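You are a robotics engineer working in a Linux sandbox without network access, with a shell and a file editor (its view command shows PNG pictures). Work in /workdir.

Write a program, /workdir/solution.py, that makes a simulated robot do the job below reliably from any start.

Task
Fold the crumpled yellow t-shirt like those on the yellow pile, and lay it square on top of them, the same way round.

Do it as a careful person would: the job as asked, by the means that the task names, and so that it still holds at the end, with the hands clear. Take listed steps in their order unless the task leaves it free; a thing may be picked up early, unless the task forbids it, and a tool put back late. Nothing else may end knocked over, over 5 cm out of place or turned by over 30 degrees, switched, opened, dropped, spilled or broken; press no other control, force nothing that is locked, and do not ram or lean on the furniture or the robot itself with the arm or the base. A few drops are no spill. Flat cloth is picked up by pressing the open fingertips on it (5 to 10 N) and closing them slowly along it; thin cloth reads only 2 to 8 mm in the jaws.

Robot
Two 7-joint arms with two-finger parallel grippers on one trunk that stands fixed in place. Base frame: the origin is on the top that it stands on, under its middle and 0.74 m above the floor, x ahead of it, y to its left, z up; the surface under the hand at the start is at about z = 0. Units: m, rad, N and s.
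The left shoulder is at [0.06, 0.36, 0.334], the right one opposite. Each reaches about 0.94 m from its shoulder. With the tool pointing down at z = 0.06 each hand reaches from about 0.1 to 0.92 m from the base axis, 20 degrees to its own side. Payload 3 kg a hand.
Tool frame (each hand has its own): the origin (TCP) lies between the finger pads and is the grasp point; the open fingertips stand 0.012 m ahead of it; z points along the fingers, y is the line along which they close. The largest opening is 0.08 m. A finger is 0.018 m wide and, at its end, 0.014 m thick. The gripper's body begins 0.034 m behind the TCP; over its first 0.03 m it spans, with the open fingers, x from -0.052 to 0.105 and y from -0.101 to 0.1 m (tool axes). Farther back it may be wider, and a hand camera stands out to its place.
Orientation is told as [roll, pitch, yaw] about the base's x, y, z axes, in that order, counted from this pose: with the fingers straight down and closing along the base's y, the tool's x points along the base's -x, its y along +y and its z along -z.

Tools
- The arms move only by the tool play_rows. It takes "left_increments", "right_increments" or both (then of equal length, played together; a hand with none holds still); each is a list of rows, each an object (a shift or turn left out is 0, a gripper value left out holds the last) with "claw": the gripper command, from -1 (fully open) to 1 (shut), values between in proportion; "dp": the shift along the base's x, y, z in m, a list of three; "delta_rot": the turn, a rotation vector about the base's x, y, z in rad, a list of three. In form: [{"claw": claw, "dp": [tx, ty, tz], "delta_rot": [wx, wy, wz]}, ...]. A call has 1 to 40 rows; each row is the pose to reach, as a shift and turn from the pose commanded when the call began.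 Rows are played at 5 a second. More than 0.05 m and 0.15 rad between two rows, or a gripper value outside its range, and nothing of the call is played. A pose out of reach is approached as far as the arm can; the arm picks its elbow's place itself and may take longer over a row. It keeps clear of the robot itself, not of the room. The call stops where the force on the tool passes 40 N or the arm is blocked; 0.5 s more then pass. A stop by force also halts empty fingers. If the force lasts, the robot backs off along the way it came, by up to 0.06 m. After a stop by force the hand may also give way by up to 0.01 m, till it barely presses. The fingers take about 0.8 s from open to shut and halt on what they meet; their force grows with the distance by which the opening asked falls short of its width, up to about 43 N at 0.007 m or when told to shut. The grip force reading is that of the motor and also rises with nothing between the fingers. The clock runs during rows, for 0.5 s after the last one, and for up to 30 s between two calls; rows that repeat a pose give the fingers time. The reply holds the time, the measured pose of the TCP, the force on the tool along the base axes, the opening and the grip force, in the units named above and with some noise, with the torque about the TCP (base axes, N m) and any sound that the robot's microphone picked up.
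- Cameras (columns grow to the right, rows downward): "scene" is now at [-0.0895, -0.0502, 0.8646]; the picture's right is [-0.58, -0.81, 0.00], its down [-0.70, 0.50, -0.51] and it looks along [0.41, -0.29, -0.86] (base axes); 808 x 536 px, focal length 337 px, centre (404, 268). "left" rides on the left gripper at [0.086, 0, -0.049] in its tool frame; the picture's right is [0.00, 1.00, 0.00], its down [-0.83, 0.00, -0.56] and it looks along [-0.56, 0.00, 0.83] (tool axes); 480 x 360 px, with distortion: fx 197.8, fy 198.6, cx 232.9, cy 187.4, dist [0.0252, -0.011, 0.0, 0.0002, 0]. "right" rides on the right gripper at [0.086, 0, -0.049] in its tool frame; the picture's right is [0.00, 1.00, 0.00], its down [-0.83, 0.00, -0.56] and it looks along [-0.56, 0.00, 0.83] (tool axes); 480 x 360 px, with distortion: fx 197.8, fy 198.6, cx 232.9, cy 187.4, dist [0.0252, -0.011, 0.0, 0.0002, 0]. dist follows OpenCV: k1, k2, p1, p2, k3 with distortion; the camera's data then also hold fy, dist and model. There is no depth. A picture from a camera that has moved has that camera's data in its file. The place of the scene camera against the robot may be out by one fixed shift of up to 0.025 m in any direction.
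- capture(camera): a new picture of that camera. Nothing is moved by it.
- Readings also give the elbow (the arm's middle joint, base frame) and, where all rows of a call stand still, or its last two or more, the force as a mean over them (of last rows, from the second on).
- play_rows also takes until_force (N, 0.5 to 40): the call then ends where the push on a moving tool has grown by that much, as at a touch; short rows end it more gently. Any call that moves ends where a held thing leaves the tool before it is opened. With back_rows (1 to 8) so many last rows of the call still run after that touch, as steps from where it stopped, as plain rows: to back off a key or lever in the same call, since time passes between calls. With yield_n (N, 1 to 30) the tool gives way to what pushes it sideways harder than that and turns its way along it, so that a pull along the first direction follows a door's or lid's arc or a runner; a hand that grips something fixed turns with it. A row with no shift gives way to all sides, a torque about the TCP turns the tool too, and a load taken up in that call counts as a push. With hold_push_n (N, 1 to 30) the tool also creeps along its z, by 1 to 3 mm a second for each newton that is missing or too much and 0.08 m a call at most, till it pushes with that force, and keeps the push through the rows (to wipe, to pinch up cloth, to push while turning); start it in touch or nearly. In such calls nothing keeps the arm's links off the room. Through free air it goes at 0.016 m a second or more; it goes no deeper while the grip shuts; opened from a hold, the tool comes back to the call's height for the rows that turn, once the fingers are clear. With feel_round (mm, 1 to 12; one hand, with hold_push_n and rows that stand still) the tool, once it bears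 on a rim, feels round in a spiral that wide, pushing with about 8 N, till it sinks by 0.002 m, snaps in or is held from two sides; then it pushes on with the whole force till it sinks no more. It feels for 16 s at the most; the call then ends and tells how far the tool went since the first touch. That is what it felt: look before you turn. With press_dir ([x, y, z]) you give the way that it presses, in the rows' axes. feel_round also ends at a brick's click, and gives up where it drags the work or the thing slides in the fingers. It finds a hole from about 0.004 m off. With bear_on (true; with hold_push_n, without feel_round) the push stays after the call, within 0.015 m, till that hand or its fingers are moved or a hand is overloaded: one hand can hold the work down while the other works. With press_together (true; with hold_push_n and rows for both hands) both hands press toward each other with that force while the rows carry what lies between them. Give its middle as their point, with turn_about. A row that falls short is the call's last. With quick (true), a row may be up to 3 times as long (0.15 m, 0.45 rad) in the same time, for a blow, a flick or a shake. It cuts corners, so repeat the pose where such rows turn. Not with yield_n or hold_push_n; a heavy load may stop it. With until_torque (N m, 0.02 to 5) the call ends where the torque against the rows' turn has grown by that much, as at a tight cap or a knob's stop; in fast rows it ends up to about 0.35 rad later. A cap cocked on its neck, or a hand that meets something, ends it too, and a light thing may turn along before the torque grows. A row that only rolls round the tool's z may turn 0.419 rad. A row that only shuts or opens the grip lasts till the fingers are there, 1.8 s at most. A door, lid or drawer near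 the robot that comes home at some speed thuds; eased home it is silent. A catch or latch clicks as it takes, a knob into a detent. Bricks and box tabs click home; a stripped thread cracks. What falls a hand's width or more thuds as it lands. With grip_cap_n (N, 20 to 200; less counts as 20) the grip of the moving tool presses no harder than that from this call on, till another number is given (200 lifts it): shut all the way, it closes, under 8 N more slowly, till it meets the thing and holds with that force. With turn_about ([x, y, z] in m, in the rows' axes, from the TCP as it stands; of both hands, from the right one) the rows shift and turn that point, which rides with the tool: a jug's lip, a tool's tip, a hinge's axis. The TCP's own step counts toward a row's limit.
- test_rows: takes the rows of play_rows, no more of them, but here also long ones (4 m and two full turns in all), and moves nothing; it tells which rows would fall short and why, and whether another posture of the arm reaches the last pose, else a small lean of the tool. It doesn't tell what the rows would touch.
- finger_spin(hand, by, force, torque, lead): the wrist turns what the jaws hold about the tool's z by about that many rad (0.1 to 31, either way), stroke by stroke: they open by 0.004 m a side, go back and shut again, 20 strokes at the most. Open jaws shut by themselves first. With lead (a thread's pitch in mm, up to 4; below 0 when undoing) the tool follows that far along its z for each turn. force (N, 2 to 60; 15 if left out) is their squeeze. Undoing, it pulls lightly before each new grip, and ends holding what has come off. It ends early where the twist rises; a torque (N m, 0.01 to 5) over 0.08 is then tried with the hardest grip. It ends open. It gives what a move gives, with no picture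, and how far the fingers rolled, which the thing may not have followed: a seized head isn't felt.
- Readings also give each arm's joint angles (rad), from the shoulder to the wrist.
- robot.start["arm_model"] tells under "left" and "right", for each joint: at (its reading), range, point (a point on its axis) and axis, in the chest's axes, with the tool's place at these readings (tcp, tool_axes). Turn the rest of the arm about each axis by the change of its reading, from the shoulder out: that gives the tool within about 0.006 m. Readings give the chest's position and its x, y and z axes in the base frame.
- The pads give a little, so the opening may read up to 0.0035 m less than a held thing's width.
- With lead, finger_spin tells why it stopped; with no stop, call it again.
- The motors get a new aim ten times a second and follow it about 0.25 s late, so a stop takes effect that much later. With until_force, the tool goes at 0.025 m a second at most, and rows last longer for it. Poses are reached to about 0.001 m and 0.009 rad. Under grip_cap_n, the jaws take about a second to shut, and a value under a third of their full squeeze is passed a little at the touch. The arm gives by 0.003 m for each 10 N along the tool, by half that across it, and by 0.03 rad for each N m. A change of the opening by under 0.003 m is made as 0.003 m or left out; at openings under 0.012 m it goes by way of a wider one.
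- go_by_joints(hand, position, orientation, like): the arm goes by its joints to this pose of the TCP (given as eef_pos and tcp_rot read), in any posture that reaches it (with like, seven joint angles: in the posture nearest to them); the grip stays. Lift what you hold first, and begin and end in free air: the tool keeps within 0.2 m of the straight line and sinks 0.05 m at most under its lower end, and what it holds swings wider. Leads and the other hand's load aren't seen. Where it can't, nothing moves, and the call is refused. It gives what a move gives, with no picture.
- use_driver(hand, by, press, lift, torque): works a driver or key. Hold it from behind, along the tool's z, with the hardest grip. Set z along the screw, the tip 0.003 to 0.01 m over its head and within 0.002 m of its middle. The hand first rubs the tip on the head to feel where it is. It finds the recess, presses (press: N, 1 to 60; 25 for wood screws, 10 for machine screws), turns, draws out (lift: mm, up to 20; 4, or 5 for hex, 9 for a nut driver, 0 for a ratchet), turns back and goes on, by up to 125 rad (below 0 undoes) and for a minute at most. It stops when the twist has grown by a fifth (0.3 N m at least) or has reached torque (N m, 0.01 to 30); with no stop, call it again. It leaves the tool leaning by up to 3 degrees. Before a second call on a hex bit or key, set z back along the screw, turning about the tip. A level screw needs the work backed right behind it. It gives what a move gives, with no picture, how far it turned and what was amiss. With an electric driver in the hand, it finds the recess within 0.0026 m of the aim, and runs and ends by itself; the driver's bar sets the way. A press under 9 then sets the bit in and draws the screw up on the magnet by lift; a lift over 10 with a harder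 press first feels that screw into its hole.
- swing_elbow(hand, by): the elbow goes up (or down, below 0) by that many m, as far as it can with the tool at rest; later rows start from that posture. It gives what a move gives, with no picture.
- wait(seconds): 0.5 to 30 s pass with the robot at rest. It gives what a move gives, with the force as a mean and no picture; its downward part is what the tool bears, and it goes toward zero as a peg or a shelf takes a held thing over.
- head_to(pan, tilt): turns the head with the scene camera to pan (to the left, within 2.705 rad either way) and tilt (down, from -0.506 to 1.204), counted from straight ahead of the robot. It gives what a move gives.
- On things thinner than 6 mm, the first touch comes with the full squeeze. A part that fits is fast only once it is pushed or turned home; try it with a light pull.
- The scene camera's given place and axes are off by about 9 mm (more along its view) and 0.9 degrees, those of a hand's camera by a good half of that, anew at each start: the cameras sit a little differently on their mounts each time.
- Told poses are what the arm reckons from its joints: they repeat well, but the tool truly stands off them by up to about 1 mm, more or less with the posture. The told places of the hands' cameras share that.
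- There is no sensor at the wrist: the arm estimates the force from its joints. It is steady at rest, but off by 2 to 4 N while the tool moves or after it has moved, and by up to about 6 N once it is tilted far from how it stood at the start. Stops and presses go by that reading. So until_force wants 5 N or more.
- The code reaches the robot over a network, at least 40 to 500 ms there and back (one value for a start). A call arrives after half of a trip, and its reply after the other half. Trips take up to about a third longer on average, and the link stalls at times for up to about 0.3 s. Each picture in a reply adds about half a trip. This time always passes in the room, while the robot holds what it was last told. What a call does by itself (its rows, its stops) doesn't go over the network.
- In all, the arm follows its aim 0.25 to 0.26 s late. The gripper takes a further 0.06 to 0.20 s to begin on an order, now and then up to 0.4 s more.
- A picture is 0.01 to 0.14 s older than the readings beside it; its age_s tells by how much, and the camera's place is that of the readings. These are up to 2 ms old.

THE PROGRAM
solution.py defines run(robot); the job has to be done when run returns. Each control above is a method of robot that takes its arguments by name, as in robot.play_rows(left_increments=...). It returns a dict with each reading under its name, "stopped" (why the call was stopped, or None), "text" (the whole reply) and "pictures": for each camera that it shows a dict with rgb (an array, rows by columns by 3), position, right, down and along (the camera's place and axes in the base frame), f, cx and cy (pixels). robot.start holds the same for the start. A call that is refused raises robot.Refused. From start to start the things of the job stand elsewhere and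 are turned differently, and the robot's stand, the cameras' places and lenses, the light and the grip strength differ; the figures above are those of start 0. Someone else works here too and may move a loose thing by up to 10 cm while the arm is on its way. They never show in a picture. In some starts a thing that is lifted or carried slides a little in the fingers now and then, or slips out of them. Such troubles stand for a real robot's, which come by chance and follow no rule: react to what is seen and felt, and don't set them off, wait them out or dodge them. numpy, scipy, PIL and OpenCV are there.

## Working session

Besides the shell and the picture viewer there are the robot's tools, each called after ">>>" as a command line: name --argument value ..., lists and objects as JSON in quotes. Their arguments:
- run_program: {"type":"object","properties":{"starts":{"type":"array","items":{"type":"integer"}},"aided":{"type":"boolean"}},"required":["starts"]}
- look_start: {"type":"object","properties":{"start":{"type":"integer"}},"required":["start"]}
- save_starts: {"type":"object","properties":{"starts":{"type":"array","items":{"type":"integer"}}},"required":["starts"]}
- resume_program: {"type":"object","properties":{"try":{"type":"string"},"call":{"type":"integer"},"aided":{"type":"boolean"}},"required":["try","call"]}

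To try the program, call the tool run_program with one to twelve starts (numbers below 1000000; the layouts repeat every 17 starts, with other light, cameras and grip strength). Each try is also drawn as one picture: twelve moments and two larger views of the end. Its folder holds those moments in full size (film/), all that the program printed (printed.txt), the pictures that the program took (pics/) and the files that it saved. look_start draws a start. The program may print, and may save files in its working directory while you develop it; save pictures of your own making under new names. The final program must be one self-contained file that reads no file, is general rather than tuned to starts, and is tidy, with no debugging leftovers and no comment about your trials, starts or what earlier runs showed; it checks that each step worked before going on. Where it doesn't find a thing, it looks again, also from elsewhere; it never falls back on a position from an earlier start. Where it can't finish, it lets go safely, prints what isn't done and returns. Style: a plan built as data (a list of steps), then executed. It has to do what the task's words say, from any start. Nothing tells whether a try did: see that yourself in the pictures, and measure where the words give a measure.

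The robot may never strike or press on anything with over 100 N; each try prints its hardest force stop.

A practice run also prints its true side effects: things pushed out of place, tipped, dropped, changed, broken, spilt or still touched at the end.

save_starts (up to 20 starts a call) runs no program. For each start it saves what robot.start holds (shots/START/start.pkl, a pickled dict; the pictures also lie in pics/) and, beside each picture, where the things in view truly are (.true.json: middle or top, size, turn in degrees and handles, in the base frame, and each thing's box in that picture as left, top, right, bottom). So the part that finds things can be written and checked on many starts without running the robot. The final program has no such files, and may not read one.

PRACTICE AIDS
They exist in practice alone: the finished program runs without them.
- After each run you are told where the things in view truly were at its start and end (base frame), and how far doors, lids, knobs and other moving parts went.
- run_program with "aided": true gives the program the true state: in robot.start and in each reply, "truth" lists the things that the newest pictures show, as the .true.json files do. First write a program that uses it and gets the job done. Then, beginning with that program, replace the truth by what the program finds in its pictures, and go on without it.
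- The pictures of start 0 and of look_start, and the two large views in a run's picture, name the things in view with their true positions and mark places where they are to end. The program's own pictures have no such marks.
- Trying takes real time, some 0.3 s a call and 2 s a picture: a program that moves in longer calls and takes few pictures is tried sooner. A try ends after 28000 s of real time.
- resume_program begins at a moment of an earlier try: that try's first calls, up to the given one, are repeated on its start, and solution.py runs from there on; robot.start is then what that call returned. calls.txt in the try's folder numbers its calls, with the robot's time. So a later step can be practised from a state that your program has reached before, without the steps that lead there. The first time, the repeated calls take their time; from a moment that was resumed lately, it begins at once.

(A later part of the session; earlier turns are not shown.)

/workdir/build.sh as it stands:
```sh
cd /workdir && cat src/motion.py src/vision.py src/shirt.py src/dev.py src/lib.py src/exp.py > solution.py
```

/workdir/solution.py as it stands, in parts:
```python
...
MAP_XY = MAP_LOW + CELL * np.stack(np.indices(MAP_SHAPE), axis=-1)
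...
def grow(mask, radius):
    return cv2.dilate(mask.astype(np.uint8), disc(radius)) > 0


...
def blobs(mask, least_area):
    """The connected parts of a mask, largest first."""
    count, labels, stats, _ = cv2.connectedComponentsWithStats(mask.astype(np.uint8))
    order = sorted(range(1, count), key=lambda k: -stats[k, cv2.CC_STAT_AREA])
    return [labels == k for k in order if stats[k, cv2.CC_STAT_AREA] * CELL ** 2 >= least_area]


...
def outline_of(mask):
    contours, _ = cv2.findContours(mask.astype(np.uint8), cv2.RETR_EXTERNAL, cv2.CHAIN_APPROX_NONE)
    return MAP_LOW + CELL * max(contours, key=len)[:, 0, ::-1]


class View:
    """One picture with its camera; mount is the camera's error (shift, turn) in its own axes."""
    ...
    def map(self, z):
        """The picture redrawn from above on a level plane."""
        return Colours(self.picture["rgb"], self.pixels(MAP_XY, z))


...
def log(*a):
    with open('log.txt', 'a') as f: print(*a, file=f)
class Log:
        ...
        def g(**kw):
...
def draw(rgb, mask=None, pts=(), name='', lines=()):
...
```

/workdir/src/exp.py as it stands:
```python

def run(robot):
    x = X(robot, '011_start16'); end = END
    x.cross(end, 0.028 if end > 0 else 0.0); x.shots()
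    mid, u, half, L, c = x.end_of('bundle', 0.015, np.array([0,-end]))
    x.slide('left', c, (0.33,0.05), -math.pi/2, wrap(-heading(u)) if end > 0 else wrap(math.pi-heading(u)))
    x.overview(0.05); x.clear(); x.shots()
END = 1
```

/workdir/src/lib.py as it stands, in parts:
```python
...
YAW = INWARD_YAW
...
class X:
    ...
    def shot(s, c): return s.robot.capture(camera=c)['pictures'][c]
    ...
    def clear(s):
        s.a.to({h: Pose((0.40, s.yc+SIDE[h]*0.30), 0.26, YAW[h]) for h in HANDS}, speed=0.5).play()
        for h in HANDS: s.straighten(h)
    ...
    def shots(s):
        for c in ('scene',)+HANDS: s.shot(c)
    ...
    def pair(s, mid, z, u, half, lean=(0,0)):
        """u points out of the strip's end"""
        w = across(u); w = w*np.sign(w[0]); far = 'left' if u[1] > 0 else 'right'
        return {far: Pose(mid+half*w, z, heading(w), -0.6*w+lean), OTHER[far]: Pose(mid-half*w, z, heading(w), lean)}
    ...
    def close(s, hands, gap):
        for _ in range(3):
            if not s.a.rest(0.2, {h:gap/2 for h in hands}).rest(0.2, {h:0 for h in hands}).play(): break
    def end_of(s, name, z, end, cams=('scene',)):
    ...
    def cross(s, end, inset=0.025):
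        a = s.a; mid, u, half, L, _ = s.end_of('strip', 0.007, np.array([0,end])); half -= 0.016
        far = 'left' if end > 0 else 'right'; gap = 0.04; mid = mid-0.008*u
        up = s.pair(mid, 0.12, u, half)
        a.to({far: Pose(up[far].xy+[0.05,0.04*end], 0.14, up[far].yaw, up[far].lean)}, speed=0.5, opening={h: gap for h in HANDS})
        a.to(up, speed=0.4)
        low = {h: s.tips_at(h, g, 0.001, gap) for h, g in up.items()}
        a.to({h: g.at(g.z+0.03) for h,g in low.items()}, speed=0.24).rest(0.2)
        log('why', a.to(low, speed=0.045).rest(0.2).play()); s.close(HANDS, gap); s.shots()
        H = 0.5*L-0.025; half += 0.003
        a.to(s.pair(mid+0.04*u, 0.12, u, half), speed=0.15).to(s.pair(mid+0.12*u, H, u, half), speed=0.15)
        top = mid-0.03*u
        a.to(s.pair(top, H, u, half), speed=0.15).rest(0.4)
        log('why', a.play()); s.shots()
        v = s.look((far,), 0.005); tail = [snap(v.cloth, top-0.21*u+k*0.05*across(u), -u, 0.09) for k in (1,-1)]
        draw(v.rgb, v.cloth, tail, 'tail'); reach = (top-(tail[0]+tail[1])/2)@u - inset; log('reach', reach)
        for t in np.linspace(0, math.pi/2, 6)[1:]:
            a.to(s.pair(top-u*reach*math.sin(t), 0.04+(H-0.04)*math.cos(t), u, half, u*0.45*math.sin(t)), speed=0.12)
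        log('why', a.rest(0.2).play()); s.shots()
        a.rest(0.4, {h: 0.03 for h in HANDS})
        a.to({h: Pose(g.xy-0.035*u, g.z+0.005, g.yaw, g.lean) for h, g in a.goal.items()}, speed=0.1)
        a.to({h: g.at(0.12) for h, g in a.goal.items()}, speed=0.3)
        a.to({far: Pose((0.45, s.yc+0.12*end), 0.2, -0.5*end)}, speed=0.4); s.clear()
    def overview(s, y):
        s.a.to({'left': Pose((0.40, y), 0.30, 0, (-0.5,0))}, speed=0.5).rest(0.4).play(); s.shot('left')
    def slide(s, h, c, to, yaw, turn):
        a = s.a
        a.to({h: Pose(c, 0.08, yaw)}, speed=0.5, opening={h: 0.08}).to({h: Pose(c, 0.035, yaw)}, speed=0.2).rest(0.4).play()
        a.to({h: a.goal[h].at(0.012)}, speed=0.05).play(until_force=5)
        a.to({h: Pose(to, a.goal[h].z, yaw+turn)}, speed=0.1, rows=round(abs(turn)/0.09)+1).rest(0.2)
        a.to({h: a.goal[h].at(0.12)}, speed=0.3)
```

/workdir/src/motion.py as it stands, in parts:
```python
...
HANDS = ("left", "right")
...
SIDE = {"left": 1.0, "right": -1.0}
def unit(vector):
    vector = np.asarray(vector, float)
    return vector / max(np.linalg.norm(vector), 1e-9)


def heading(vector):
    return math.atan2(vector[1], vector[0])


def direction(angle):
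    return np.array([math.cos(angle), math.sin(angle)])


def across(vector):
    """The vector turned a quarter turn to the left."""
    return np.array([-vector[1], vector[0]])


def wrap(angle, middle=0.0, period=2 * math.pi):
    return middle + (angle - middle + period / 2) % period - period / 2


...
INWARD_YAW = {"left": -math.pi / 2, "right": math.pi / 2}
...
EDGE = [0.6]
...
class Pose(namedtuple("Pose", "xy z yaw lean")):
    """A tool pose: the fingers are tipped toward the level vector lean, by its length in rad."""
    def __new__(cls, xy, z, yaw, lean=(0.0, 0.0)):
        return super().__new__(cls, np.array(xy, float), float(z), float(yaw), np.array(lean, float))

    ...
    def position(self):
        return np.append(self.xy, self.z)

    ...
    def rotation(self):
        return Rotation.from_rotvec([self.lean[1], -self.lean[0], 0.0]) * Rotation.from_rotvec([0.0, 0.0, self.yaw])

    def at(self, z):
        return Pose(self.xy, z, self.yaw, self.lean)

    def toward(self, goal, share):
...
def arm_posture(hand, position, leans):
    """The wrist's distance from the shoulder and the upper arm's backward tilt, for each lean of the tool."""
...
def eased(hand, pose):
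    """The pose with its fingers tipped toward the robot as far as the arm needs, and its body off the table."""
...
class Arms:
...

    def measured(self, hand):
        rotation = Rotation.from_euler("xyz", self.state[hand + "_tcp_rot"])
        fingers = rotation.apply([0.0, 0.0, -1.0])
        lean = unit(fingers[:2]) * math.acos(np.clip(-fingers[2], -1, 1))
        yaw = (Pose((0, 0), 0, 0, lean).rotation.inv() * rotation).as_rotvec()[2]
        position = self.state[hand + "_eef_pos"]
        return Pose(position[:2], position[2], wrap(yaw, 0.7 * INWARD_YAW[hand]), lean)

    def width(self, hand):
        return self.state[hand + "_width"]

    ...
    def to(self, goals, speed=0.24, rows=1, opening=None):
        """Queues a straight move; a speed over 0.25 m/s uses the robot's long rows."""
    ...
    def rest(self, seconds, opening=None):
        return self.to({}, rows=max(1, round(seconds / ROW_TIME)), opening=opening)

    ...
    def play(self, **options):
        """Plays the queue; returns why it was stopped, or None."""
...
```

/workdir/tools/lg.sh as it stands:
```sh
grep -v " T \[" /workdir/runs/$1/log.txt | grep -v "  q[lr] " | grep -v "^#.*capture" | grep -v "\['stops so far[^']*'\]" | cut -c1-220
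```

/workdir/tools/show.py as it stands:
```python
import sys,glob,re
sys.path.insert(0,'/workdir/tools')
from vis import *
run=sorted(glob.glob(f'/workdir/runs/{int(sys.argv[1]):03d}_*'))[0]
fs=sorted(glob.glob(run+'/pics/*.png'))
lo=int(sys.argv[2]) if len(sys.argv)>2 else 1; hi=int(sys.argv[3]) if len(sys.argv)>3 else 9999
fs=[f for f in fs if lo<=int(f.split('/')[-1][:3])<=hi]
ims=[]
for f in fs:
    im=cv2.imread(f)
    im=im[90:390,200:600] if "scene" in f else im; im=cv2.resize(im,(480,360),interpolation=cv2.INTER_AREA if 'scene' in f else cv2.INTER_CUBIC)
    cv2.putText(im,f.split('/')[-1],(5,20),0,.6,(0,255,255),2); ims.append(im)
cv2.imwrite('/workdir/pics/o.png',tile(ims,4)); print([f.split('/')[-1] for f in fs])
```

View /workdir/pics/o.png

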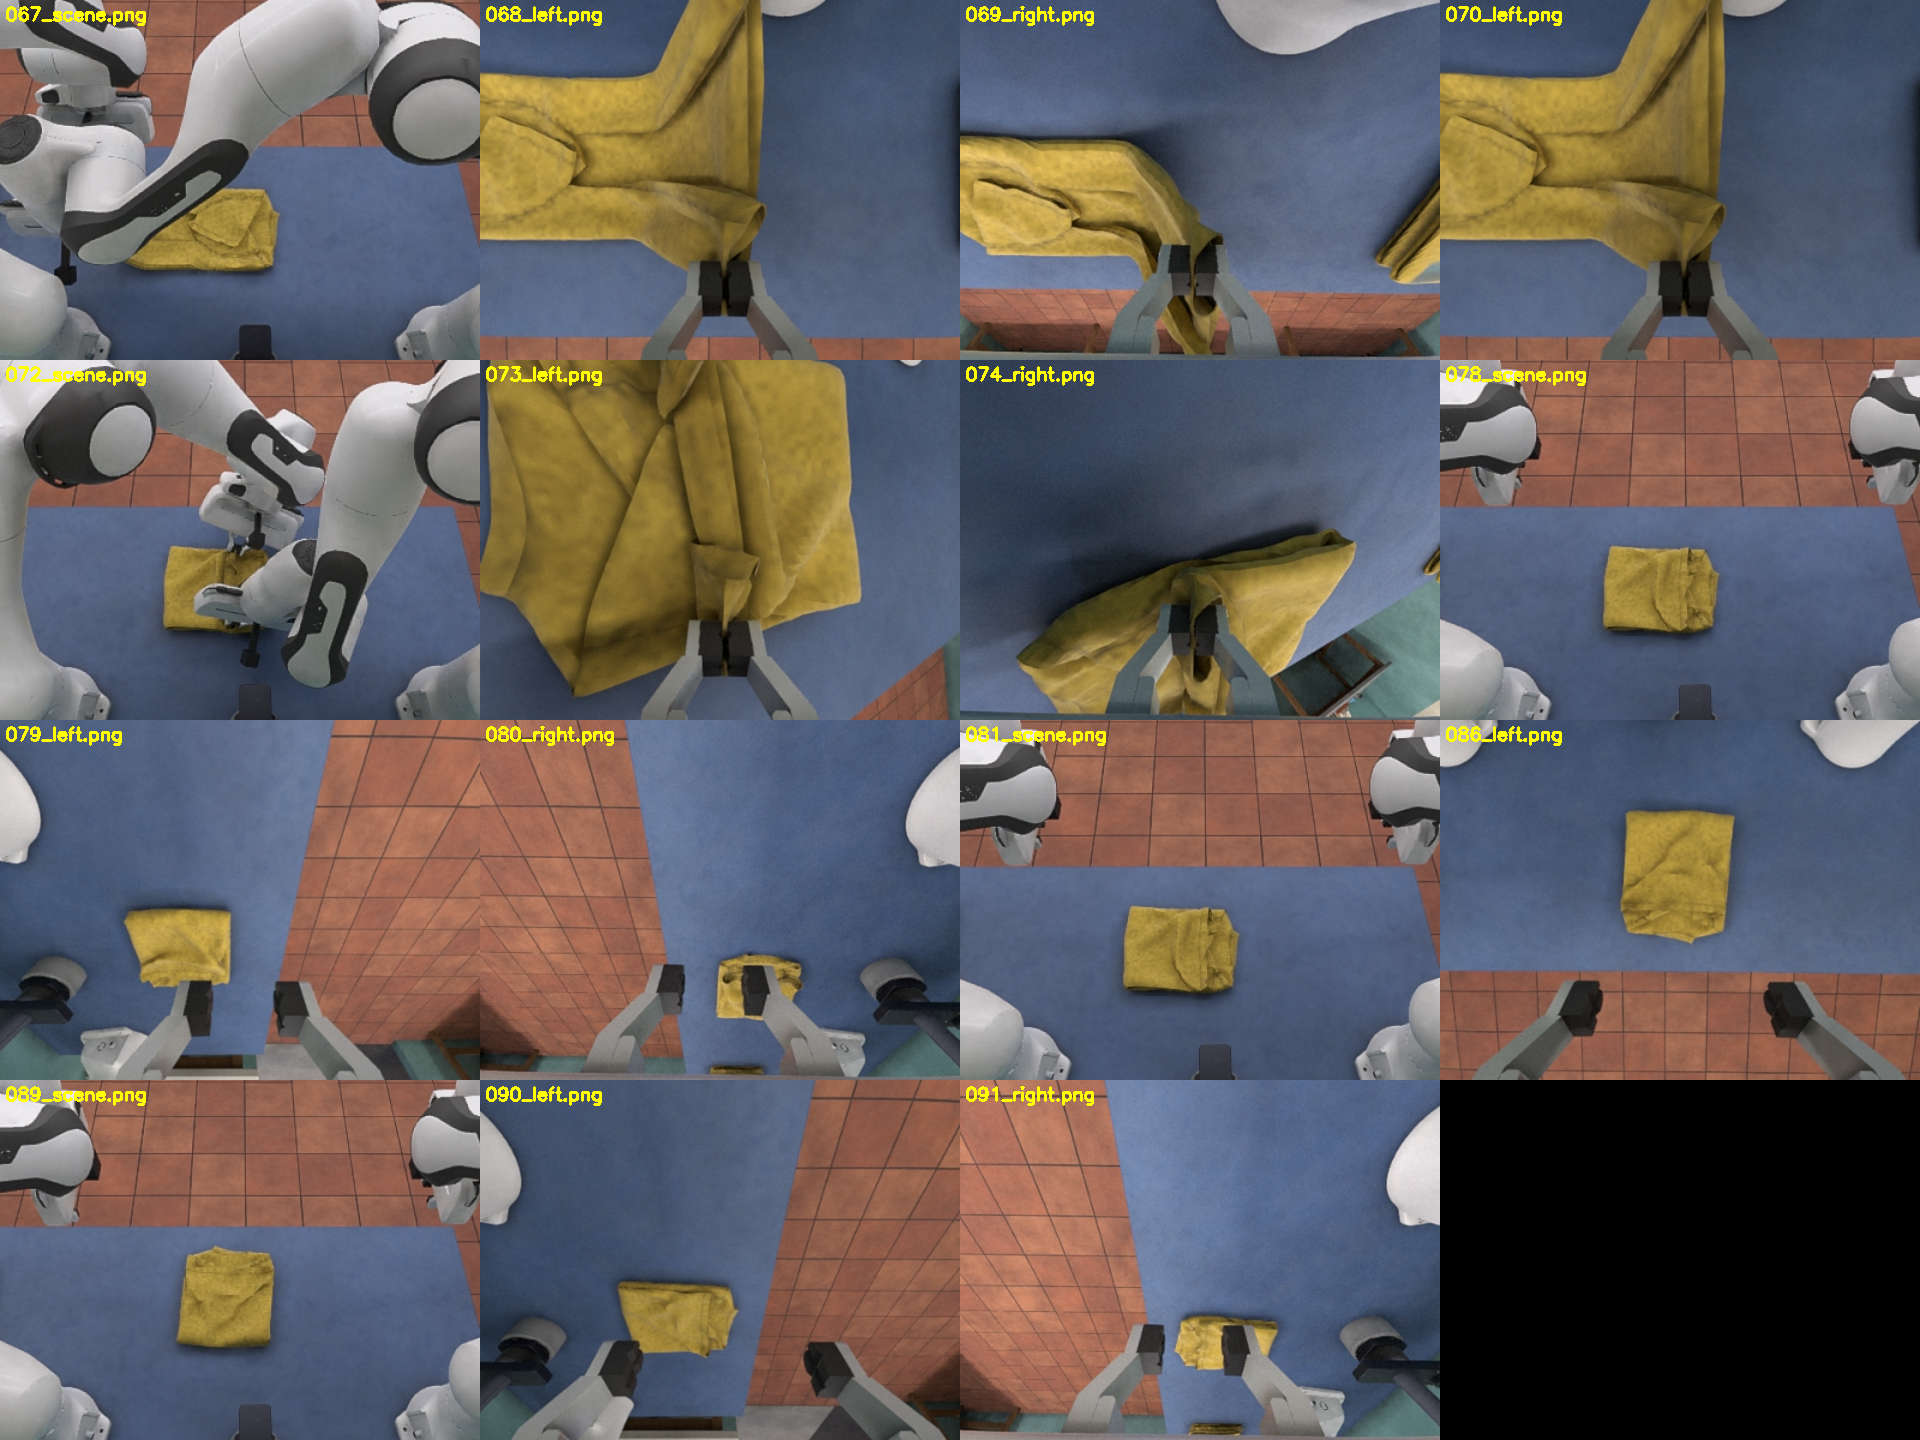

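```bash
cd /workdir && python3 - <<'EOF'
s=open('src/motion.py').read()
s=s.replace('''    def at(self, z):
        return Pose(self.xy, z, self.yaw, self.lean)
''','''    @classmethod
    def of(cls, position, rotation, near_yaw):
        fingers = rotation.apply([0.0, 0.0, -1.0])
        lean = unit(fingers[:2]) * math.acos(np.clip(-fingers[2], -1, 1))
        yaw = (cls((0, 0), 0, 0, lean).rotation.inv() * rotation).as_rotvec()[2]
        return cls(position[:2], position[2], wrap(yaw, near_yaw), lean)

    def at(self, z):
        return Pose(self.xy, z, self.yaw, self.lean)

    def shifted(self, xy, z=0.0):
        return Pose(self.xy + xy, self.z + z, self.yaw, self.lean)
''')
i=s.index('        fingers = rotation.apply([0.0, 0.0, -1.0])', s.index('def measured')); j=s.index('    def width(')
s=s[:i]+'''        return Pose.of(self.state[hand + "_eef_pos"], rotation, 0.7 * INWARD_YAW[hand])

'''+s[j:]
open('src/motion.py','w').write(s)
s=open('src/lib.py').read()
s=s.replace("a.to(s.pair(mid+0.04*u, 0.12, u, half), speed=0.15).to(s.pair(mid+0.12*u, H, u, half), speed=0.15)","a.to(s.pair(mid+0.03*u, 0.12, u, half), speed=0.15).to(s.pair(mid+0.045*u, H+0.025, u, half), speed=0.15)")
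s=s.replace("top = mid-0.03*u","top = mid-0.06*u")
s=s.replace("    def overview(s, y):\n        s.a.to({'left': Pose((0.40, y), 0.30, 0, (-0.5,0))}, speed=0.5).rest(0.4).play(); s.shot('left')",
"    def overview(s, xy):\n        s.a.to({'left': Pose(np.array(xy)+[0.10,0], 0.30, 0, (-0.55,0))}, speed=0.5).rest(0.4).play(); return View('left', s.shot('left'), s.mounts['left'])")
s=s.replace("def slide(s, h, c, to, yaw, turn):","def slide(s, h, c, to, yaw, turn, top=0.0, force=5):")
s=s.replace("Pose(c, 0.08, yaw)}","Pose(c, top+0.09, yaw)}").replace("Pose(c, 0.035, yaw)}","Pose(c, top+0.035, yaw)}").replace("a.goal[h].at(0.012)}, speed=0.05).play(until_force=5)","a.goal[h].at(top+0.004)}, speed=0.05).play(until_force=force)").replace("a.to({h: a.goal[h].at(0.12)}, speed=0.3)\n","a.to({h: a.goal[h].at(top+0.12)}, speed=0.3)\n")
s+='''    def print_pose(s, xy, z):
        m = s.overview(xy).map(z); sun = blobs(m.sun, 0.0006)[0]; c = MAP_XY[sun].mean(0)
        sea = blobs(m.sea & grow(sun, 0.09), 0.002)[0]
        box = cv2.boxPoints(cv2.minAreaRect(outline_of(sea).astype(np.float32))).astype(float)
        u = max((box[1]-box[0], box[2]-box[1]), key=np.linalg.norm); u = unit(across(u)); u = u*np.sign(u@(box.mean(0)-c))
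        draw(m.rgb, blobs(m.cloth,0.01)[0], [c], 'pile', [box]); log('print', c-0.026*u, heading(u))
        return c-0.026*u, heading(u)
    def side_by_side(s, mid, z, half, pitch, splay, turn=0.0):
        return {h: Pose.of(np.append(mid+SIDE[h]*half*across(direction(turn)), z),
                Rotation.from_euler('zxyz'[:3], [YAW[h], -SIDE[h]*splay[h], -pitch]) if not turn else
                Rotation.from_rotvec([0,0,turn])*Rotation.from_euler('zxy', [YAW[h], -SIDE[h]*splay[h], -pitch]), YAW[h]) for h in HANDS}
    def clip_end(s):
        a = s.a; mid, u, half, L, c = s.end_of('overhang', 0.008, np.array([1.0,0])); half -= 0.018
        spl = dict(left=0.3, right=0.3); p = np.array([s.edge+0.016, mid[1]])
        a.to(s.side_by_side(p+[0.02,0], 0.14, half+0.04, -1.0, spl), speed=0.5, opening={h:0.07 for h in HANDS})
        a.to(s.side_by_side(p+[0.045,0], 0.025, half, -1.0, spl), speed=0.24).rest(0.2)
        log('why', a.to(s.side_by_side(p, 0.011, half, -1.0, spl), speed=0.1).rest(0.2).play()); s.shots()
        s.close(HANDS, 0.07); s.shots()
        return p, half, L-(mid[0]-p[0])
    def lay(s, p, half, hang, pile, turn, pitch, end_z=0.035):
        a = s.a; top = 0.042; spl = dict(left=0.3, right=0.3); half += 0.003; H = hang+top+0.035
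        a.to(s.side_by_side(p+[-0.02,0], 0.08, half, -0.9, spl), speed=0.15)
        a.to(s.side_by_side(p+[-0.08,0], H, half, -0.2, spl), speed=0.15).rest(0.2)
        log('why', a.play()); s.shots()
        u = direction(turn); far = pile+0.1145*u; spl = dict(left=0.6, right=0.65)
        start = far-0.005*u
        a.to(s.side_by_side(start, H, half, 0, spl, turn), speed=0.2).rest(1.0)
        log('why', a.play()); s.shots()
        a.to(s.side_by_side(start, hang+top+0.008, half, 0, spl, turn), speed=0.1)
        run = hang-(0.0 if pitch > 0 else 0.02)
        for f in (0.25,0.5,0.75,1.0):
            a.to(s.side_by_side(start-u*run*f, top+end_z+(1-f)*(hang+0.008-end_z), half, pitch*f, spl, turn), speed=0.1)
            if f == 0.5: log('why', a.play()); s.shots()
        log('why', a.rest(0.2).play()); s.shots()
        a.rest(0.4, {h: 0.03 for h in HANDS})
        if pitch > 0: a.to({h: g.shifted(-0.025*u, 0.012) for h, g in a.goal.items()}, speed=0.08)
        a.to({h: g.shifted((0,0.02*SIDE[h]), 0.06) for h, g in a.goal.items()}, speed=0.2)
        a.to({'right': Pose((0.40, -0.1), 0.26, YAW['right']), 'left': Pose((0.40, pile[1]+0.1), 0.26, YAW['left'])}, speed=0.5)
        log('why', a.play())
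'''
open('src/lib.py','w').write(s)
open('src/exp.py','w').write('''
def run(robot):
    x = X(robot, '011_start16'); end = 1
    x.cross(end, 0.04)
    mid, u, half, L, c = x.end_of('bundle', 0.015, np.array([0,-end]))
    x.slide('left', c, (x.edge+0.04-(mid-c)@u,0.0), -math.pi/2, wrap(-heading(u)))
    pile, turn = x.print_pose(x.pc, 0.04)
    x.slide('left', pile, (0.385,0.47), 0, -turn, top=0.042, force=7)
    pile, turn = x.print_pose((0.385,0.47), 0.04); x.clear()
    x.lay(*x.clip_end(), pile, turn, 0.4)
    x.print_pose(pile, 0.065); x.shots()
''')
EOF
sh build.sh; cat > /tmp/r.py <<'EOF'
exec(open('/workdir/solution.py').read())
x=X.__new__(X); EDGE[0]=0.504
for args in (((0.52,0),0.011,0.075,-1.0,dict(left=.3,right=.3)),((0.565,0),0.025,0.075,-1.0,dict(left=.3,right=.3)),((0.495,0.47),0.28,0.078,0,dict(left=.6,right=.65)),((0.29,0.47),0.077,0.078,0.4,dict(left=.6,right=.65))):
    p=x.side_by_side(np.array(args[0]),*args[1:])
    for h in HANDS: print(h,p[h],eased(h,p[h]).lean,eased(h,p[h]).z,arm_posture(h,p[h].position,p[h].lean[None]))
EOF
cd /tmp && python3 r.py
```

```text
left Pose(xy=array([0.52 , 0.075]), z=0.011, yaw=-1.4060389442665668, lean=array([-0.96526583, -0.35484493])) [-0.96526583 -0.35484493] 0.011 (array([0.62494869]), array([-0.98712391]))
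right Pose(xy=array([ 0.52 , -0.075]), z=0.011, yaw=1.4060389442665668, lean=array([-0.96526583,  0.35484493])) [-0.96526583  0.35484493] 0.011 (array([0.62494869]), array([-0.98712391]))
left Pose(xy=array([0.565, 0.075]), z=0.025, yaw=-1.4060389442665668, lean=array([-0.96526583, -0.35484493])) [-0.96526583 -0.35484493] 0.025 (array([0.66330824]), array([-1.08690172]))
right Pose(xy=array([ 0.565, -0.075]), z=0.025, yaw=1.4060389442665668, lean=array([-0.96526583,  0.35484493])) [-0.96526583  0.35484493] 0.025 (array([0.66330824]), array([-1.08690172]))
left Pose(xy=array([0.495, 0.548]), z=0.28, yaw=-1.5707963267948966, lean=array([ 5.89872217e-17, -6.00000000e-01])) [ 5.89872217e-17 -6.00000000e-01] 0.28 (array([0.47286497]), array([-0.03186122]))
right Pose(xy=array([0.495, 0.392]), z=0.28, yaw=1.5707963267948966, lean=array([0.  , 0.65])) [0.   0.65] 0.28 (array([0.69188009]), array([-0.90099211]))
left Pose(xy=array([0.29 , 0.548]), z=0.077, yaw=-1.6960434661197894, lean=array([ 0.34984131, -0.6146072 ])) [ 0.34984131 -0.6146072 ] 0.077 (array([0.27895897]), array([-0.10415331]))
right Pose(xy=array([0.29 , 0.392]), z=0.077, yaw=1.707189869567098, lean=array([0.34089854, 0.66548629])) [0.34089854 0.66548629] 0.077 (array([0.60739735]), array([-0.94400621]))
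```

>>> resume_program --try "016_start16" --call 43 --aided true

```text
start 16: the program crashed; ended at 150 s after 55 calls; force stops 0; side effects: none; picture: runs/025_start16/film.png
truly, at the start (base frame, m): yellow t-shirt middle [0.262, 0.241, 0.026], its own corners (two of the hem, then the upper outer ends) [[0.245, 0.25, 0.001], [0.271, 0.188, 0.001], [0.288, 0.149, 0.005], [0.207, 0.323, 0.001]], the middle of its top edge [0.247, 0.127, 0.001], 24% lying open; folded yellow t-shirt middle [0.305, 0.655, 0.031], turned 91.0 degrees; folded yellow t-shirt middle [0.295, 0.651, 0.01], turned 89.0 degrees
truly, at the end (base frame, m): yellow t-shirt middle [0.365, 0.602, 0.056], its own corners (two of the hem, then the upper outer ends) [[0.276, 0.622, 0.053], [0.268, 0.636, 0.045], [0.394, 0.577, 0.095], [0.35, 0.63, 0.082]], the middle of its top edge [0.424, 0.641, 0.038], 25% lying open; folded yellow t-shirt middle [0.312, 0.644, 0.031], turned 91.0 degrees; folded yellow t-shirt middle [0.297, 0.648, 0.01], turned 89.0 degrees
Traceback (most recent call last):
  File "solution.py", line 807, in run
    x.print_pose(pile, 0.065); x.shots()
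    ~~~~~~~~~~~~^^^^^^^^^^^^^
  File "solution.py", line 759, in print_pose
    m = s.overview(xy).map(z); sun = blobs(m.sun, 0.0006)[0]; c = MAP_XY[sun].mean(0)
                                     ~~~~~~~~~~~~~~~~~~~~^^^
IndexError: list index out of range
```

```bash
cd /workdir && for r in 025; do sh tools/lg.sh ${r}_start16; grep " T \[" runs/${r}_start16/log.txt | tail -12; done; python3 tools/show.py 25 70
```

```text
strip [0.29338387 0.00421928] 0.4185055049302081 0.18600000000000005 [0.29421033 0.21198001]
#2 play_rows  real 9 clock 79.0 
      l [0.3717, 0.2029, 0.0186] [-0.007, 0.597, -0.02] F[-4.1, 2.5, 10.8] w0.04 g0.1
      r [0.2173, 0.2057, 0.0162] [-0.002, -0.002, -0.018] F[-1.5, -1.8, 6.9] w0.0398 g0.1
why None
#3 play_rows  real 42 clock 85.2 
      l [0.3726, 0.2018, 0.0185] [-0.007, 0.59, -0.012] F[-3.5, -0.8, 11.2] w0.0031 g27.7
      r [0.2172, 0.2065, 0.0163] [-0.004, -0.004, -0.01] F[-0.1, -0.5, 5.3] w0.0035 g7.6
#7 play_rows  real 62 clock 88.7 
      l [0.3722, 0.1426, 0.1835] [-0.005, 0.595, -0.016] F[-2.4, 1.4, 1.4] w0.0029 g28.2
      r [0.214, 0.1451, 0.1837] [-0.006, -0.004, -0.01] F[-0.3, -0.2, -0.1] w0.0031 g6.1
why None
reach 0.16400000000000006
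#12 play_rows  real 87 clock 92.8 
      l [0.3708, -0.0208, 0.0486] [0.505, 0.573, 0.136] F[-4.2, 2.0, -0.9] w0.0029 g27.6
      r [0.2108, -0.0194, 0.0396] [0.447, 0.0, -0.012] F[0.6, -2.5, -0.1] w0.0031 g6.1
why None
#16 play_rows  real 106 clock 98.9 
      l [0.3999, 0.2995, 0.2595] [0.0, -0.011, -1.576] F[-1.3, 0.2, 1.8] w0.0299 g0.1
      r [0.3996, -0.3001, 0.2595] [-0.002, 0.0, 1.572] F[-1.5, -0.3, -0.1] w0.0299 g0.1
bundle [0.29480982 0.04514601] 0.21924665299284585 0.19050000000000006 [ 0.2898127  -0.04860255]
#18 play_rows  real 114 clock 101.3 
      l [0.2946, 0.0457, 0.0344] [-0.004, -0.004, -1.573] F[-0.5, -2.1, 0.4] w0.0799 g0.1
#19 play_rows  real 121 clock 102.7 stopped in row 3 (left hand): the force on the tool changed by as much as was asked; the commanded pose now lies on the row's line, as far along as the tool got
      l [0.295, 0.0449, 0.0238] [-0.002, -0.004, -1.573] F[-1.2, -0.3, 4.4] w0.0796 g0.1
      ['stops so far: 1, the hardest at 40 N', "stopped in row 3 (left hand): the force on the tool changed by as much as was asked; the commanded pose now lies on the row's line, as far along as the tool got"]
#20 play_rows  real 154 clock 109.5 
      l [0.4056, 0.6527, 0.2986] [0.004, 0.55, 0.003] F[-2.2, 1.0, 0.4] w0.0799 g0.1
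print [0.30605026 0.6521107 ] 0.039978885673058705
#22 play_rows  real 157 clock 111.6 
      l [0.3062, 0.652, 0.0759] [-0.002, -0.004, 0.002] F[0.1, -0.6, 0.4] w0.0799 g0.0
#23 play_rows  real 159 clock 113.5 stopped in row 4 (left hand): the force on the tool changed by as much as was asked; the commanded pose now lies on the row's line, as far along as the tool got
      l [0.3053, 0.6523, 0.0538] [-0.002, -0.002, 0.002] F[0.2, -0.3, 0.1] w0.0799 g0.0
      ['stops so far: 1, the hardest at 40 N', "stopped in row 4 (left hand): the force on the tool changed by as much as was asked; the commanded pose now lies on the row's line, as far along as the tool got"]
#24 play_rows  real 163 clock 117.9 
      l [0.4858, 0.4699, 0.3003] [0.004, 0.548, 0.0] F[-2.3, 1.6, 1.9] w0.0799 g0.1
print [0.31401271 0.63894076] 0.03702019028675886
#26 play_rows  real 166 clock 120.3 
      l [0.3998, 0.2996, 0.2599] [0.005, 0.006, -1.572] F[-1.4, -1.0, 0.8] w0.0799 g0.0
#27 go_by_joints  real 168 clock 121.6 
      l [0.4, 0.2997, 0.2601] [0.003, 0.004, -1.569] F[-1.6, -0.4, -0.5] w0.0799 g0.0
      r [0.4008, -0.3002, 0.2599] [-0.005, 0.004, 1.569] F[-1.0, -0.2, -0.8] w0.0299 g0.2
overhang [ 0.449 -0.002] 0.21399998664855957 0.19200000000000006 [ 0.55199999 -0.003     ]
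#29 play_rows  real 176 clock 124.9 
      l [0.5199, 0.0744, 0.0111] [-1.012, -0.155, -1.319] F[-4.6, 3.2, -1.0] w0.0697 g0.0
      r [0.5207, -0.0806, 0.0105] [1.014, -0.155, 1.319] F[0.4, -1.2, 0.6] w0.07 g0.1
why None
#33 play_rows  real 202 clock 127.9 
      l [0.5201, 0.0744, 0.0128] [-1.017, -0.155, -1.319] F[-4.8, 2.2, 5.7] w0.0077 g25.2
      r [0.5215, -0.0807, 0.0116] [1.018, -0.156, 1.316] F[2.7, 0.5, 2.9] w0.0092 g28.0
#37 play_rows  real 229 clock 131.2 
      l [0.4391, 0.0777, 0.255] [-0.208, -0.288, -1.515] F[0.1, -1.0, -0.2] w0.007 g23.8
      r [0.4401, -0.0835, 0.2544] [0.204, -0.288, 1.508] F[1.6, -0.5, -0.9] w0.0077 g24.2
why None
#41 play_rows  real 266 clock 135.6 
      l [0.4231, 0.6431, 0.2539] [-0.023, -0.559, -1.532] F[-0.7, -14.0, -1.3] w0.007 g23.7
      r [0.4253, 0.4561, 0.2543] [0.036, -0.59, 1.587] F[1.4, 10.3, 1.5] w0.0077 g24.5
why the left hand fell short
#45 play_rows  real 279 clock 137.0 
      l [0.4229, 0.6535, 0.2488] [-0.015, -0.574, -1.536] F[-1.3, -21.5, 0.9] w0.007 g23.7
      r [0.4246, 0.4574, 0.254] [0.035, -0.595, 1.587] F[1.1, 18.5, 1.0] w0.0077 g24.1
why the left hand fell short
#49 play_rows  real 314 clock 141.4 
      l [0.3608, 0.6841, 0.188] [0.153, -0.583, -1.623] F[0.5, -18.9, 1.3] w0.007 g23.1
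      r [0.3754, 0.4905, 0.2027] [-0.108, -0.614, 1.675] F[-0.3, 14.8, -1.5] w0.0077 g23.3
why the left hand fell short
#53 play_rows  real 339 clock 147.1 
      l [0.3996, 0.7458, 0.2619] [0.004, 0.009, -1.567] F[0.3, -0.2, 0.0] w0.0299 g0.1
      r [0.4044, -0.1015, 0.2605] [-0.005, 0.002, 1.566] F[-0.9, -1.4, -0.9] w0.0295 g0.1
why None
#54 play_rows  real 341 clock 149.6 
      l [0.4136, 0.6453, 0.3015] [0.003, 0.558, 0.005] F[-1.7, 1.3, -0.1] w0.0299 g0.2
      T [[0.545, -0.045, 0.0], [0.541, 0.047, -0.001], [0.48, -0.038, 0.011], [0.459, 0.048, 0.009]] neck [0.535, -0.008, -0.032] open 0.26 top 0.039
      T [[0.545, -0.045, 0.0], [0.541, 0.047, -0.001], [0.48, -0.038, 0.011], [0.459, 0.048, 0.009]] neck [0.535, -0.008, -0.032] open 0.26 top 0.039
      T [[0.545, -0.045, 0.0], [0.541, 0.047, -0.001], [0.48, -0.038, 0.011], [0.459, 0.048, 0.009]] neck [0.535, -0.008, -0.032] open 0.26 top 0.039
      T [[0.545, -0.045, 0.0], [0.541, 0.047, -0.001], [0.48, -0.038, 0.011], [0.459, 0.048, 0.009]] neck [0.535, -0.008, -0.032] open 0.26 top 0.039
      T [[0.545, -0.045, -0.001], [0.541, 0.047, -0.001], [0.48, -0.038, 0.011], [0.459, 0.048, 0.009]] neck [0.531, -0.008, -0.033] open 0.26 top 0.039
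      T [[0.545, -0.046, 0.028], [0.543, 0.046, 0.016], [0.486, -0.038, 0.01], [0.464, 0.048, 0.008]] neck [0.525, -0.009, -0.011] open 0.26 top 0.041
      T [[0.438, -0.049, 0.284], [0.45, 0.046, 0.274], [0.432, -0.036, 0.212], [0.435, 0.049, 0.193]] neck [0.454, -0.01, 0.242] open 0.07 top 0.284
      T [[0.424, 0.491, 0.289], [0.426, 0.617, 0.284], [0.42, 0.52, 0.224], [0.423, 0.595, 0.201]] neck [0.433, 0.544, 0.248] open 0.07 top 0.289
      T [[0.424, 0.496, 0.286], [0.423, 0.628, 0.279], [0.418, 0.528, 0.224], [0.421, 0.598, 0.199]] neck [0.432, 0.549, 0.246] open 0.08 top 0.286
      T [[0.368, 0.53, 0.234], [0.358, 0.659, 0.219], [0.367, 0.559, 0.168], [0.368, 0.627, 0.14]] neck [0.378, 0.582, 0.191] open 0.09 top 0.234
      T [[0.276, 0.622, 0.053], [0.268, 0.636, 0.045], [0.394, 0.577, 0.095], [0.35, 0.63, 0.082]] neck [0.424, 0.641, 0.038] open 0.25 top 0.102
      T [[0.276, 0.622, 0.053], [0.268, 0.636, 0.045], [0.394, 0.577, 0.095], [0.35, 0.63, 0.082]] neck [0.424, 0.641, 0.038] open 0.25 top 0.102
['070_left.png', '072_scene.png', '073_left.png', '074_right.png', '077_scene.png', '082_left.png', '087_left.png', '090_scene.png', '092_scene.png', '093_left.png', '094_right.png', '096_scene.png', '097_left.png', '098_right.png', '100_scene.png', '101_left.png', '102_right.png', '104_scene.png', '105_left.png', '106_right.png', '108_scene.png', '109_left.png', '110_right.png', '112_scene.png', '113_left.png', '114_right.png', '118_left.png']
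```

View /workdir/pics/o.png

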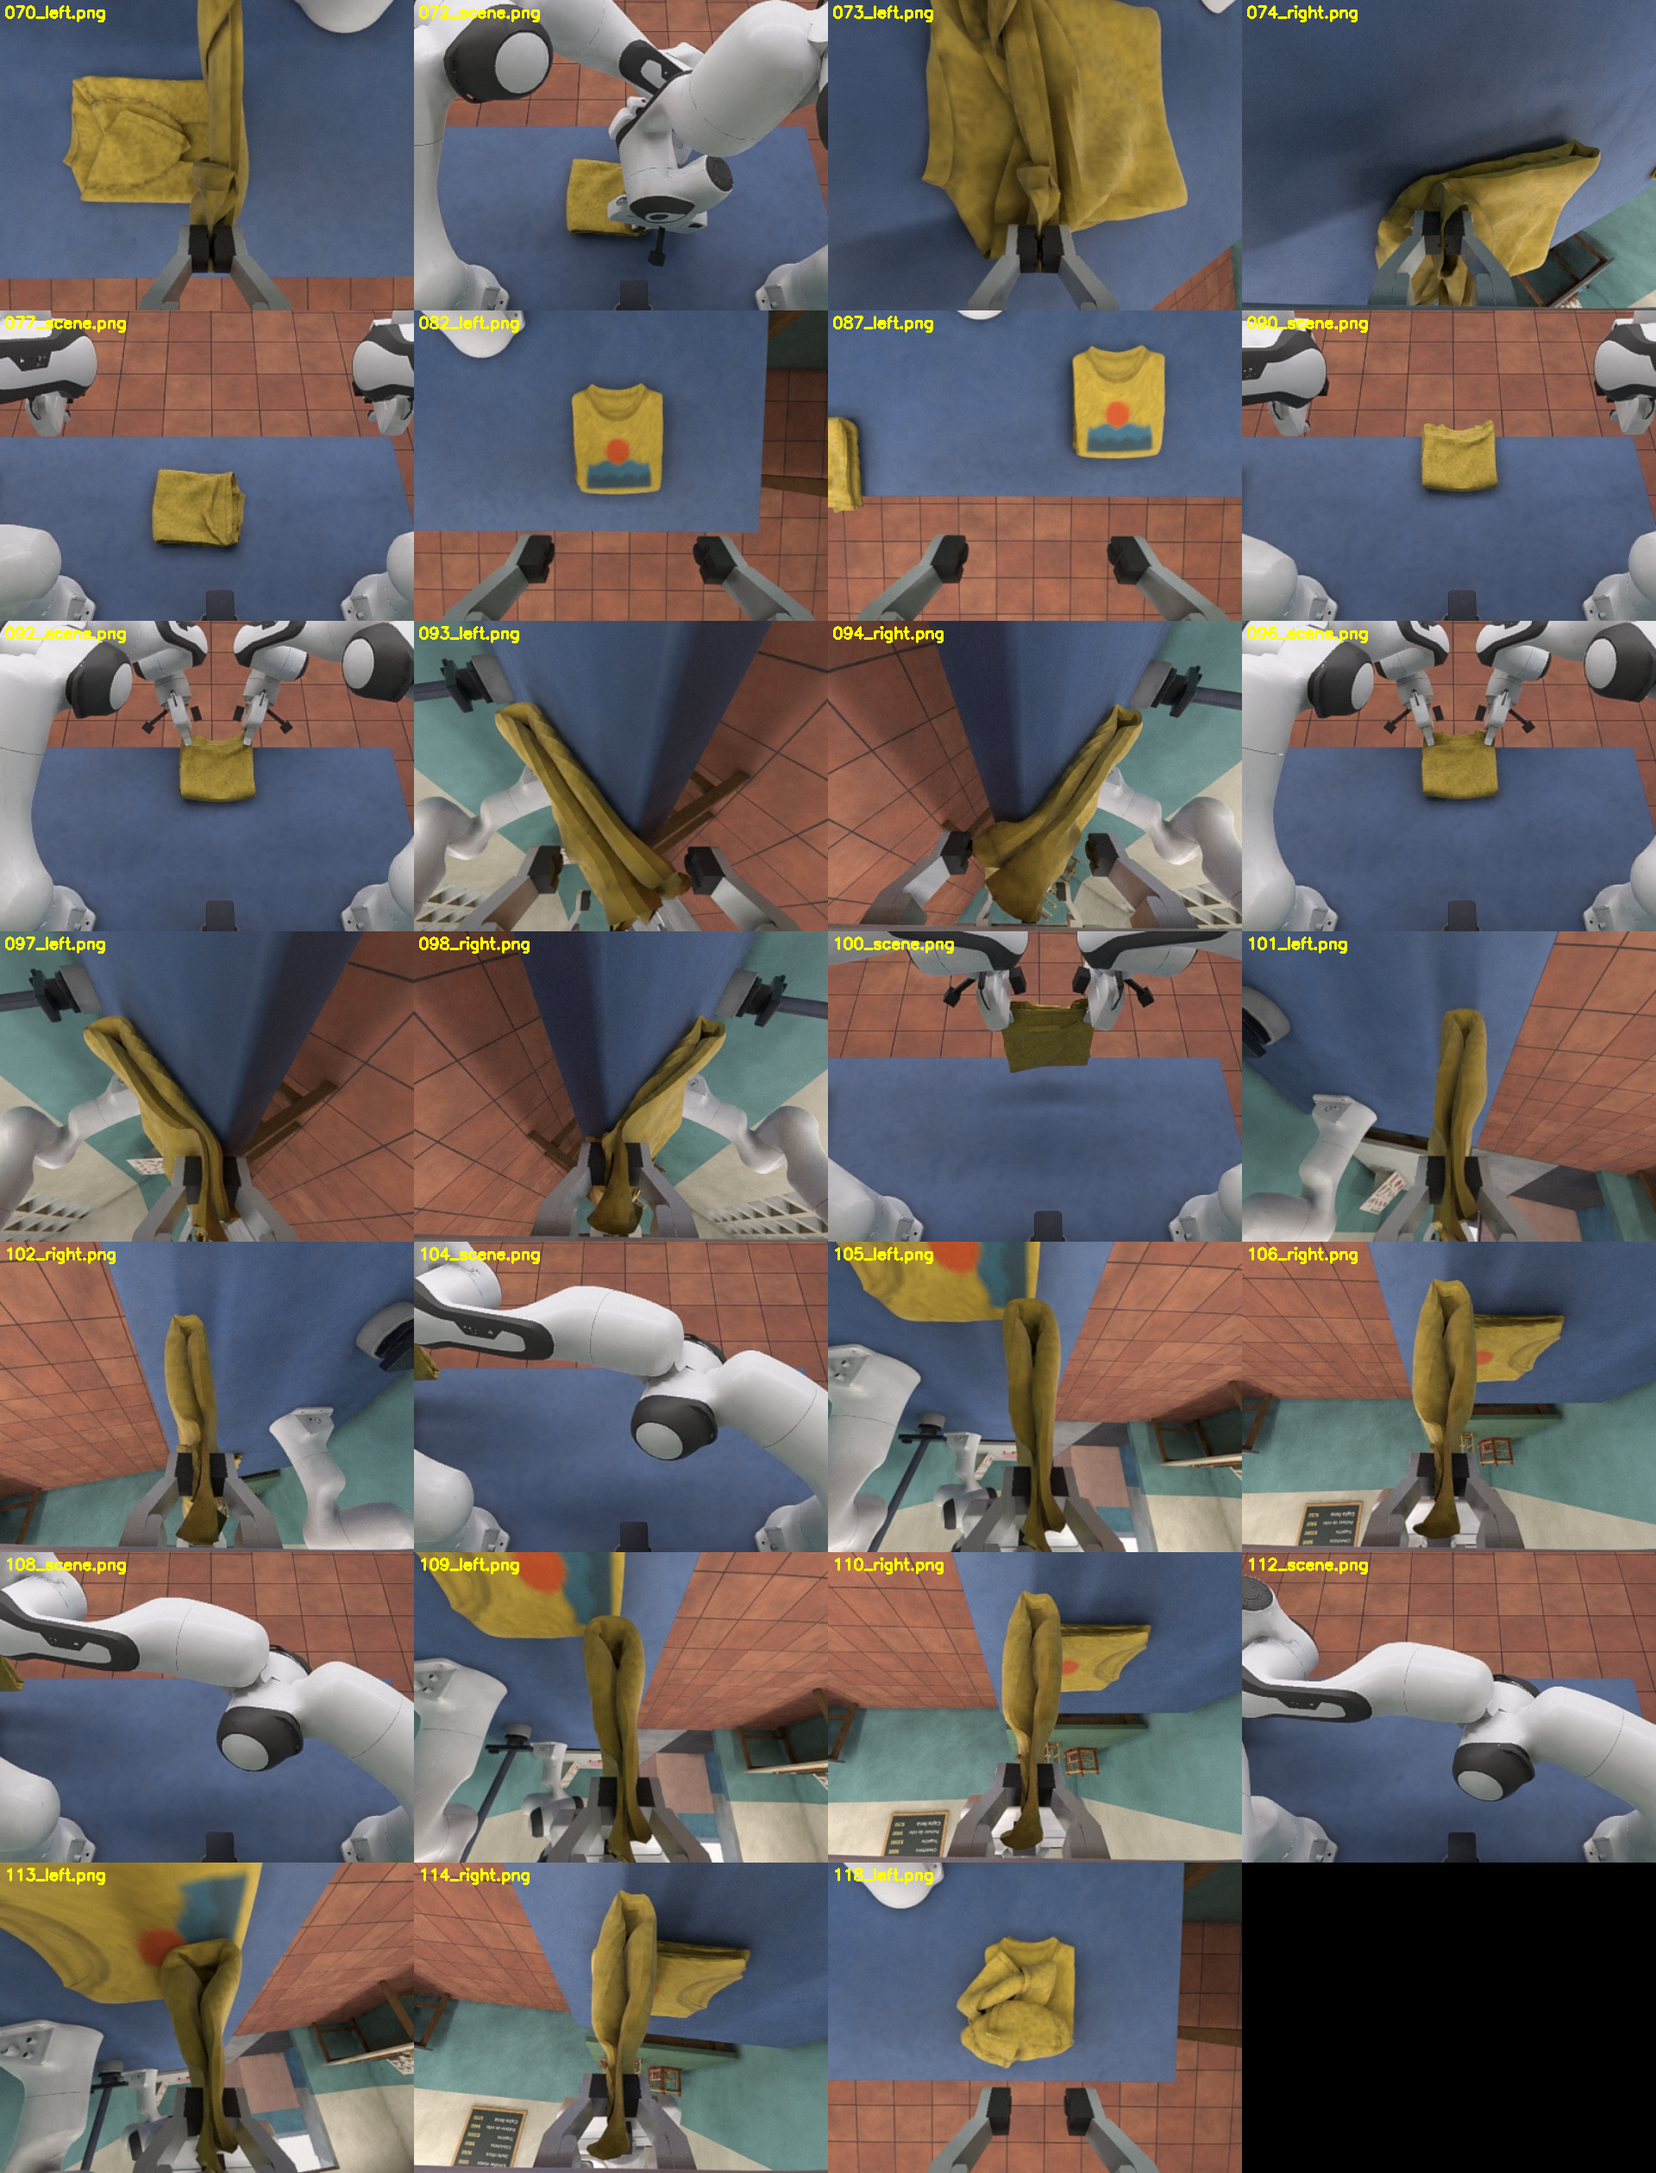

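```bash
cd /workdir && grep -v capture runs/025_start16/calls.txt | tail -22 | head -14; cat > src/exp.py <<'EOF'

def run(robot):
    x = X(robot, '011_start16'); a = x.a; h = 'left'
    mid, u, half, L, c = x.end_of('bundle', 0.015, np.array([0,-1]))
    x.slide('left', c, (x.edge+0.04-half,0.22), -math.pi/2, 0)
    m = x.overview((0.42,0.22)).map(0.01); cloth = blobs(m.cloth, 0.01)[0]; pts = MAP_XY[cloth]; y = (pts[:,1].max()+pts[:,1].min())/2+0.005
    p = np.array([x.edge+0.016, y]); Y = math.pi/2
    a.to({h: Pose(p+[0.02,0], 0.14, Y, (-1,0)), 'right': Pose((0.36,-0.1),0.2,YAW['right'],(0,0.5))}, speed=0.5, opening={h:0.07})
    a.to({h: Pose(p+[0.045,0], 0.025, Y, (-1,0))}).rest(0.2).to({h: Pose(p, 0.011, Y, (-1,0))}, speed=0.1).rest(0.2).play(); x.shots()
    x.close([h], 0.07); x.shots()
    hang = 0.19-0.025; top = 0.042
    a.to({h: Pose(p+[-0.02,0], 0.08, Y, (-0.9,0))}, speed=0.15).rest(0.2).play(); x.shots()
    a.to({h: Pose(p+[-0.07,0], hang+top+0.045, Y, (0,0))}, speed=0.15).rest(0.6).play(); x.shots()
    s = x.pc+[0,-0.09]
    a.to({h: Pose(s, hang+top+0.045, 0)}, speed=0.2).rest(0.6).play(); x.shot('left')
    a.to({h: Pose(s, hang+top+0.015, 0)}, speed=0.1).to({h: Pose(s+[0,hang], top+0.04, 0, (0,-0.7))}, speed=0.1).rest(0.2).play(); x.shot('left')
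    a.rest(0.4, {h:0.03}).to({h: a.goal[h].shifted((0,0.04),0.02)}, speed=0.08).to({h: a.goal[h].at(0.16)})
    x.overview(x.pc)
EOF
sh build.sh
```

```text
43 72.9 s go_by_joints
45 79.0 s play_rows
46 85.2 s play_rows
50 88.7 s play_rows
55 92.8 s play_rows
59 98.9 s play_rows
61 101.3 s play_rows
62 102.7 s play_rows
63 109.5 s play_rows
65 111.6 s play_rows
66 113.5 s play_rows
67 117.9 s play_rows
69 120.3 s play_rows
70 121.6 s go_by_joints
```

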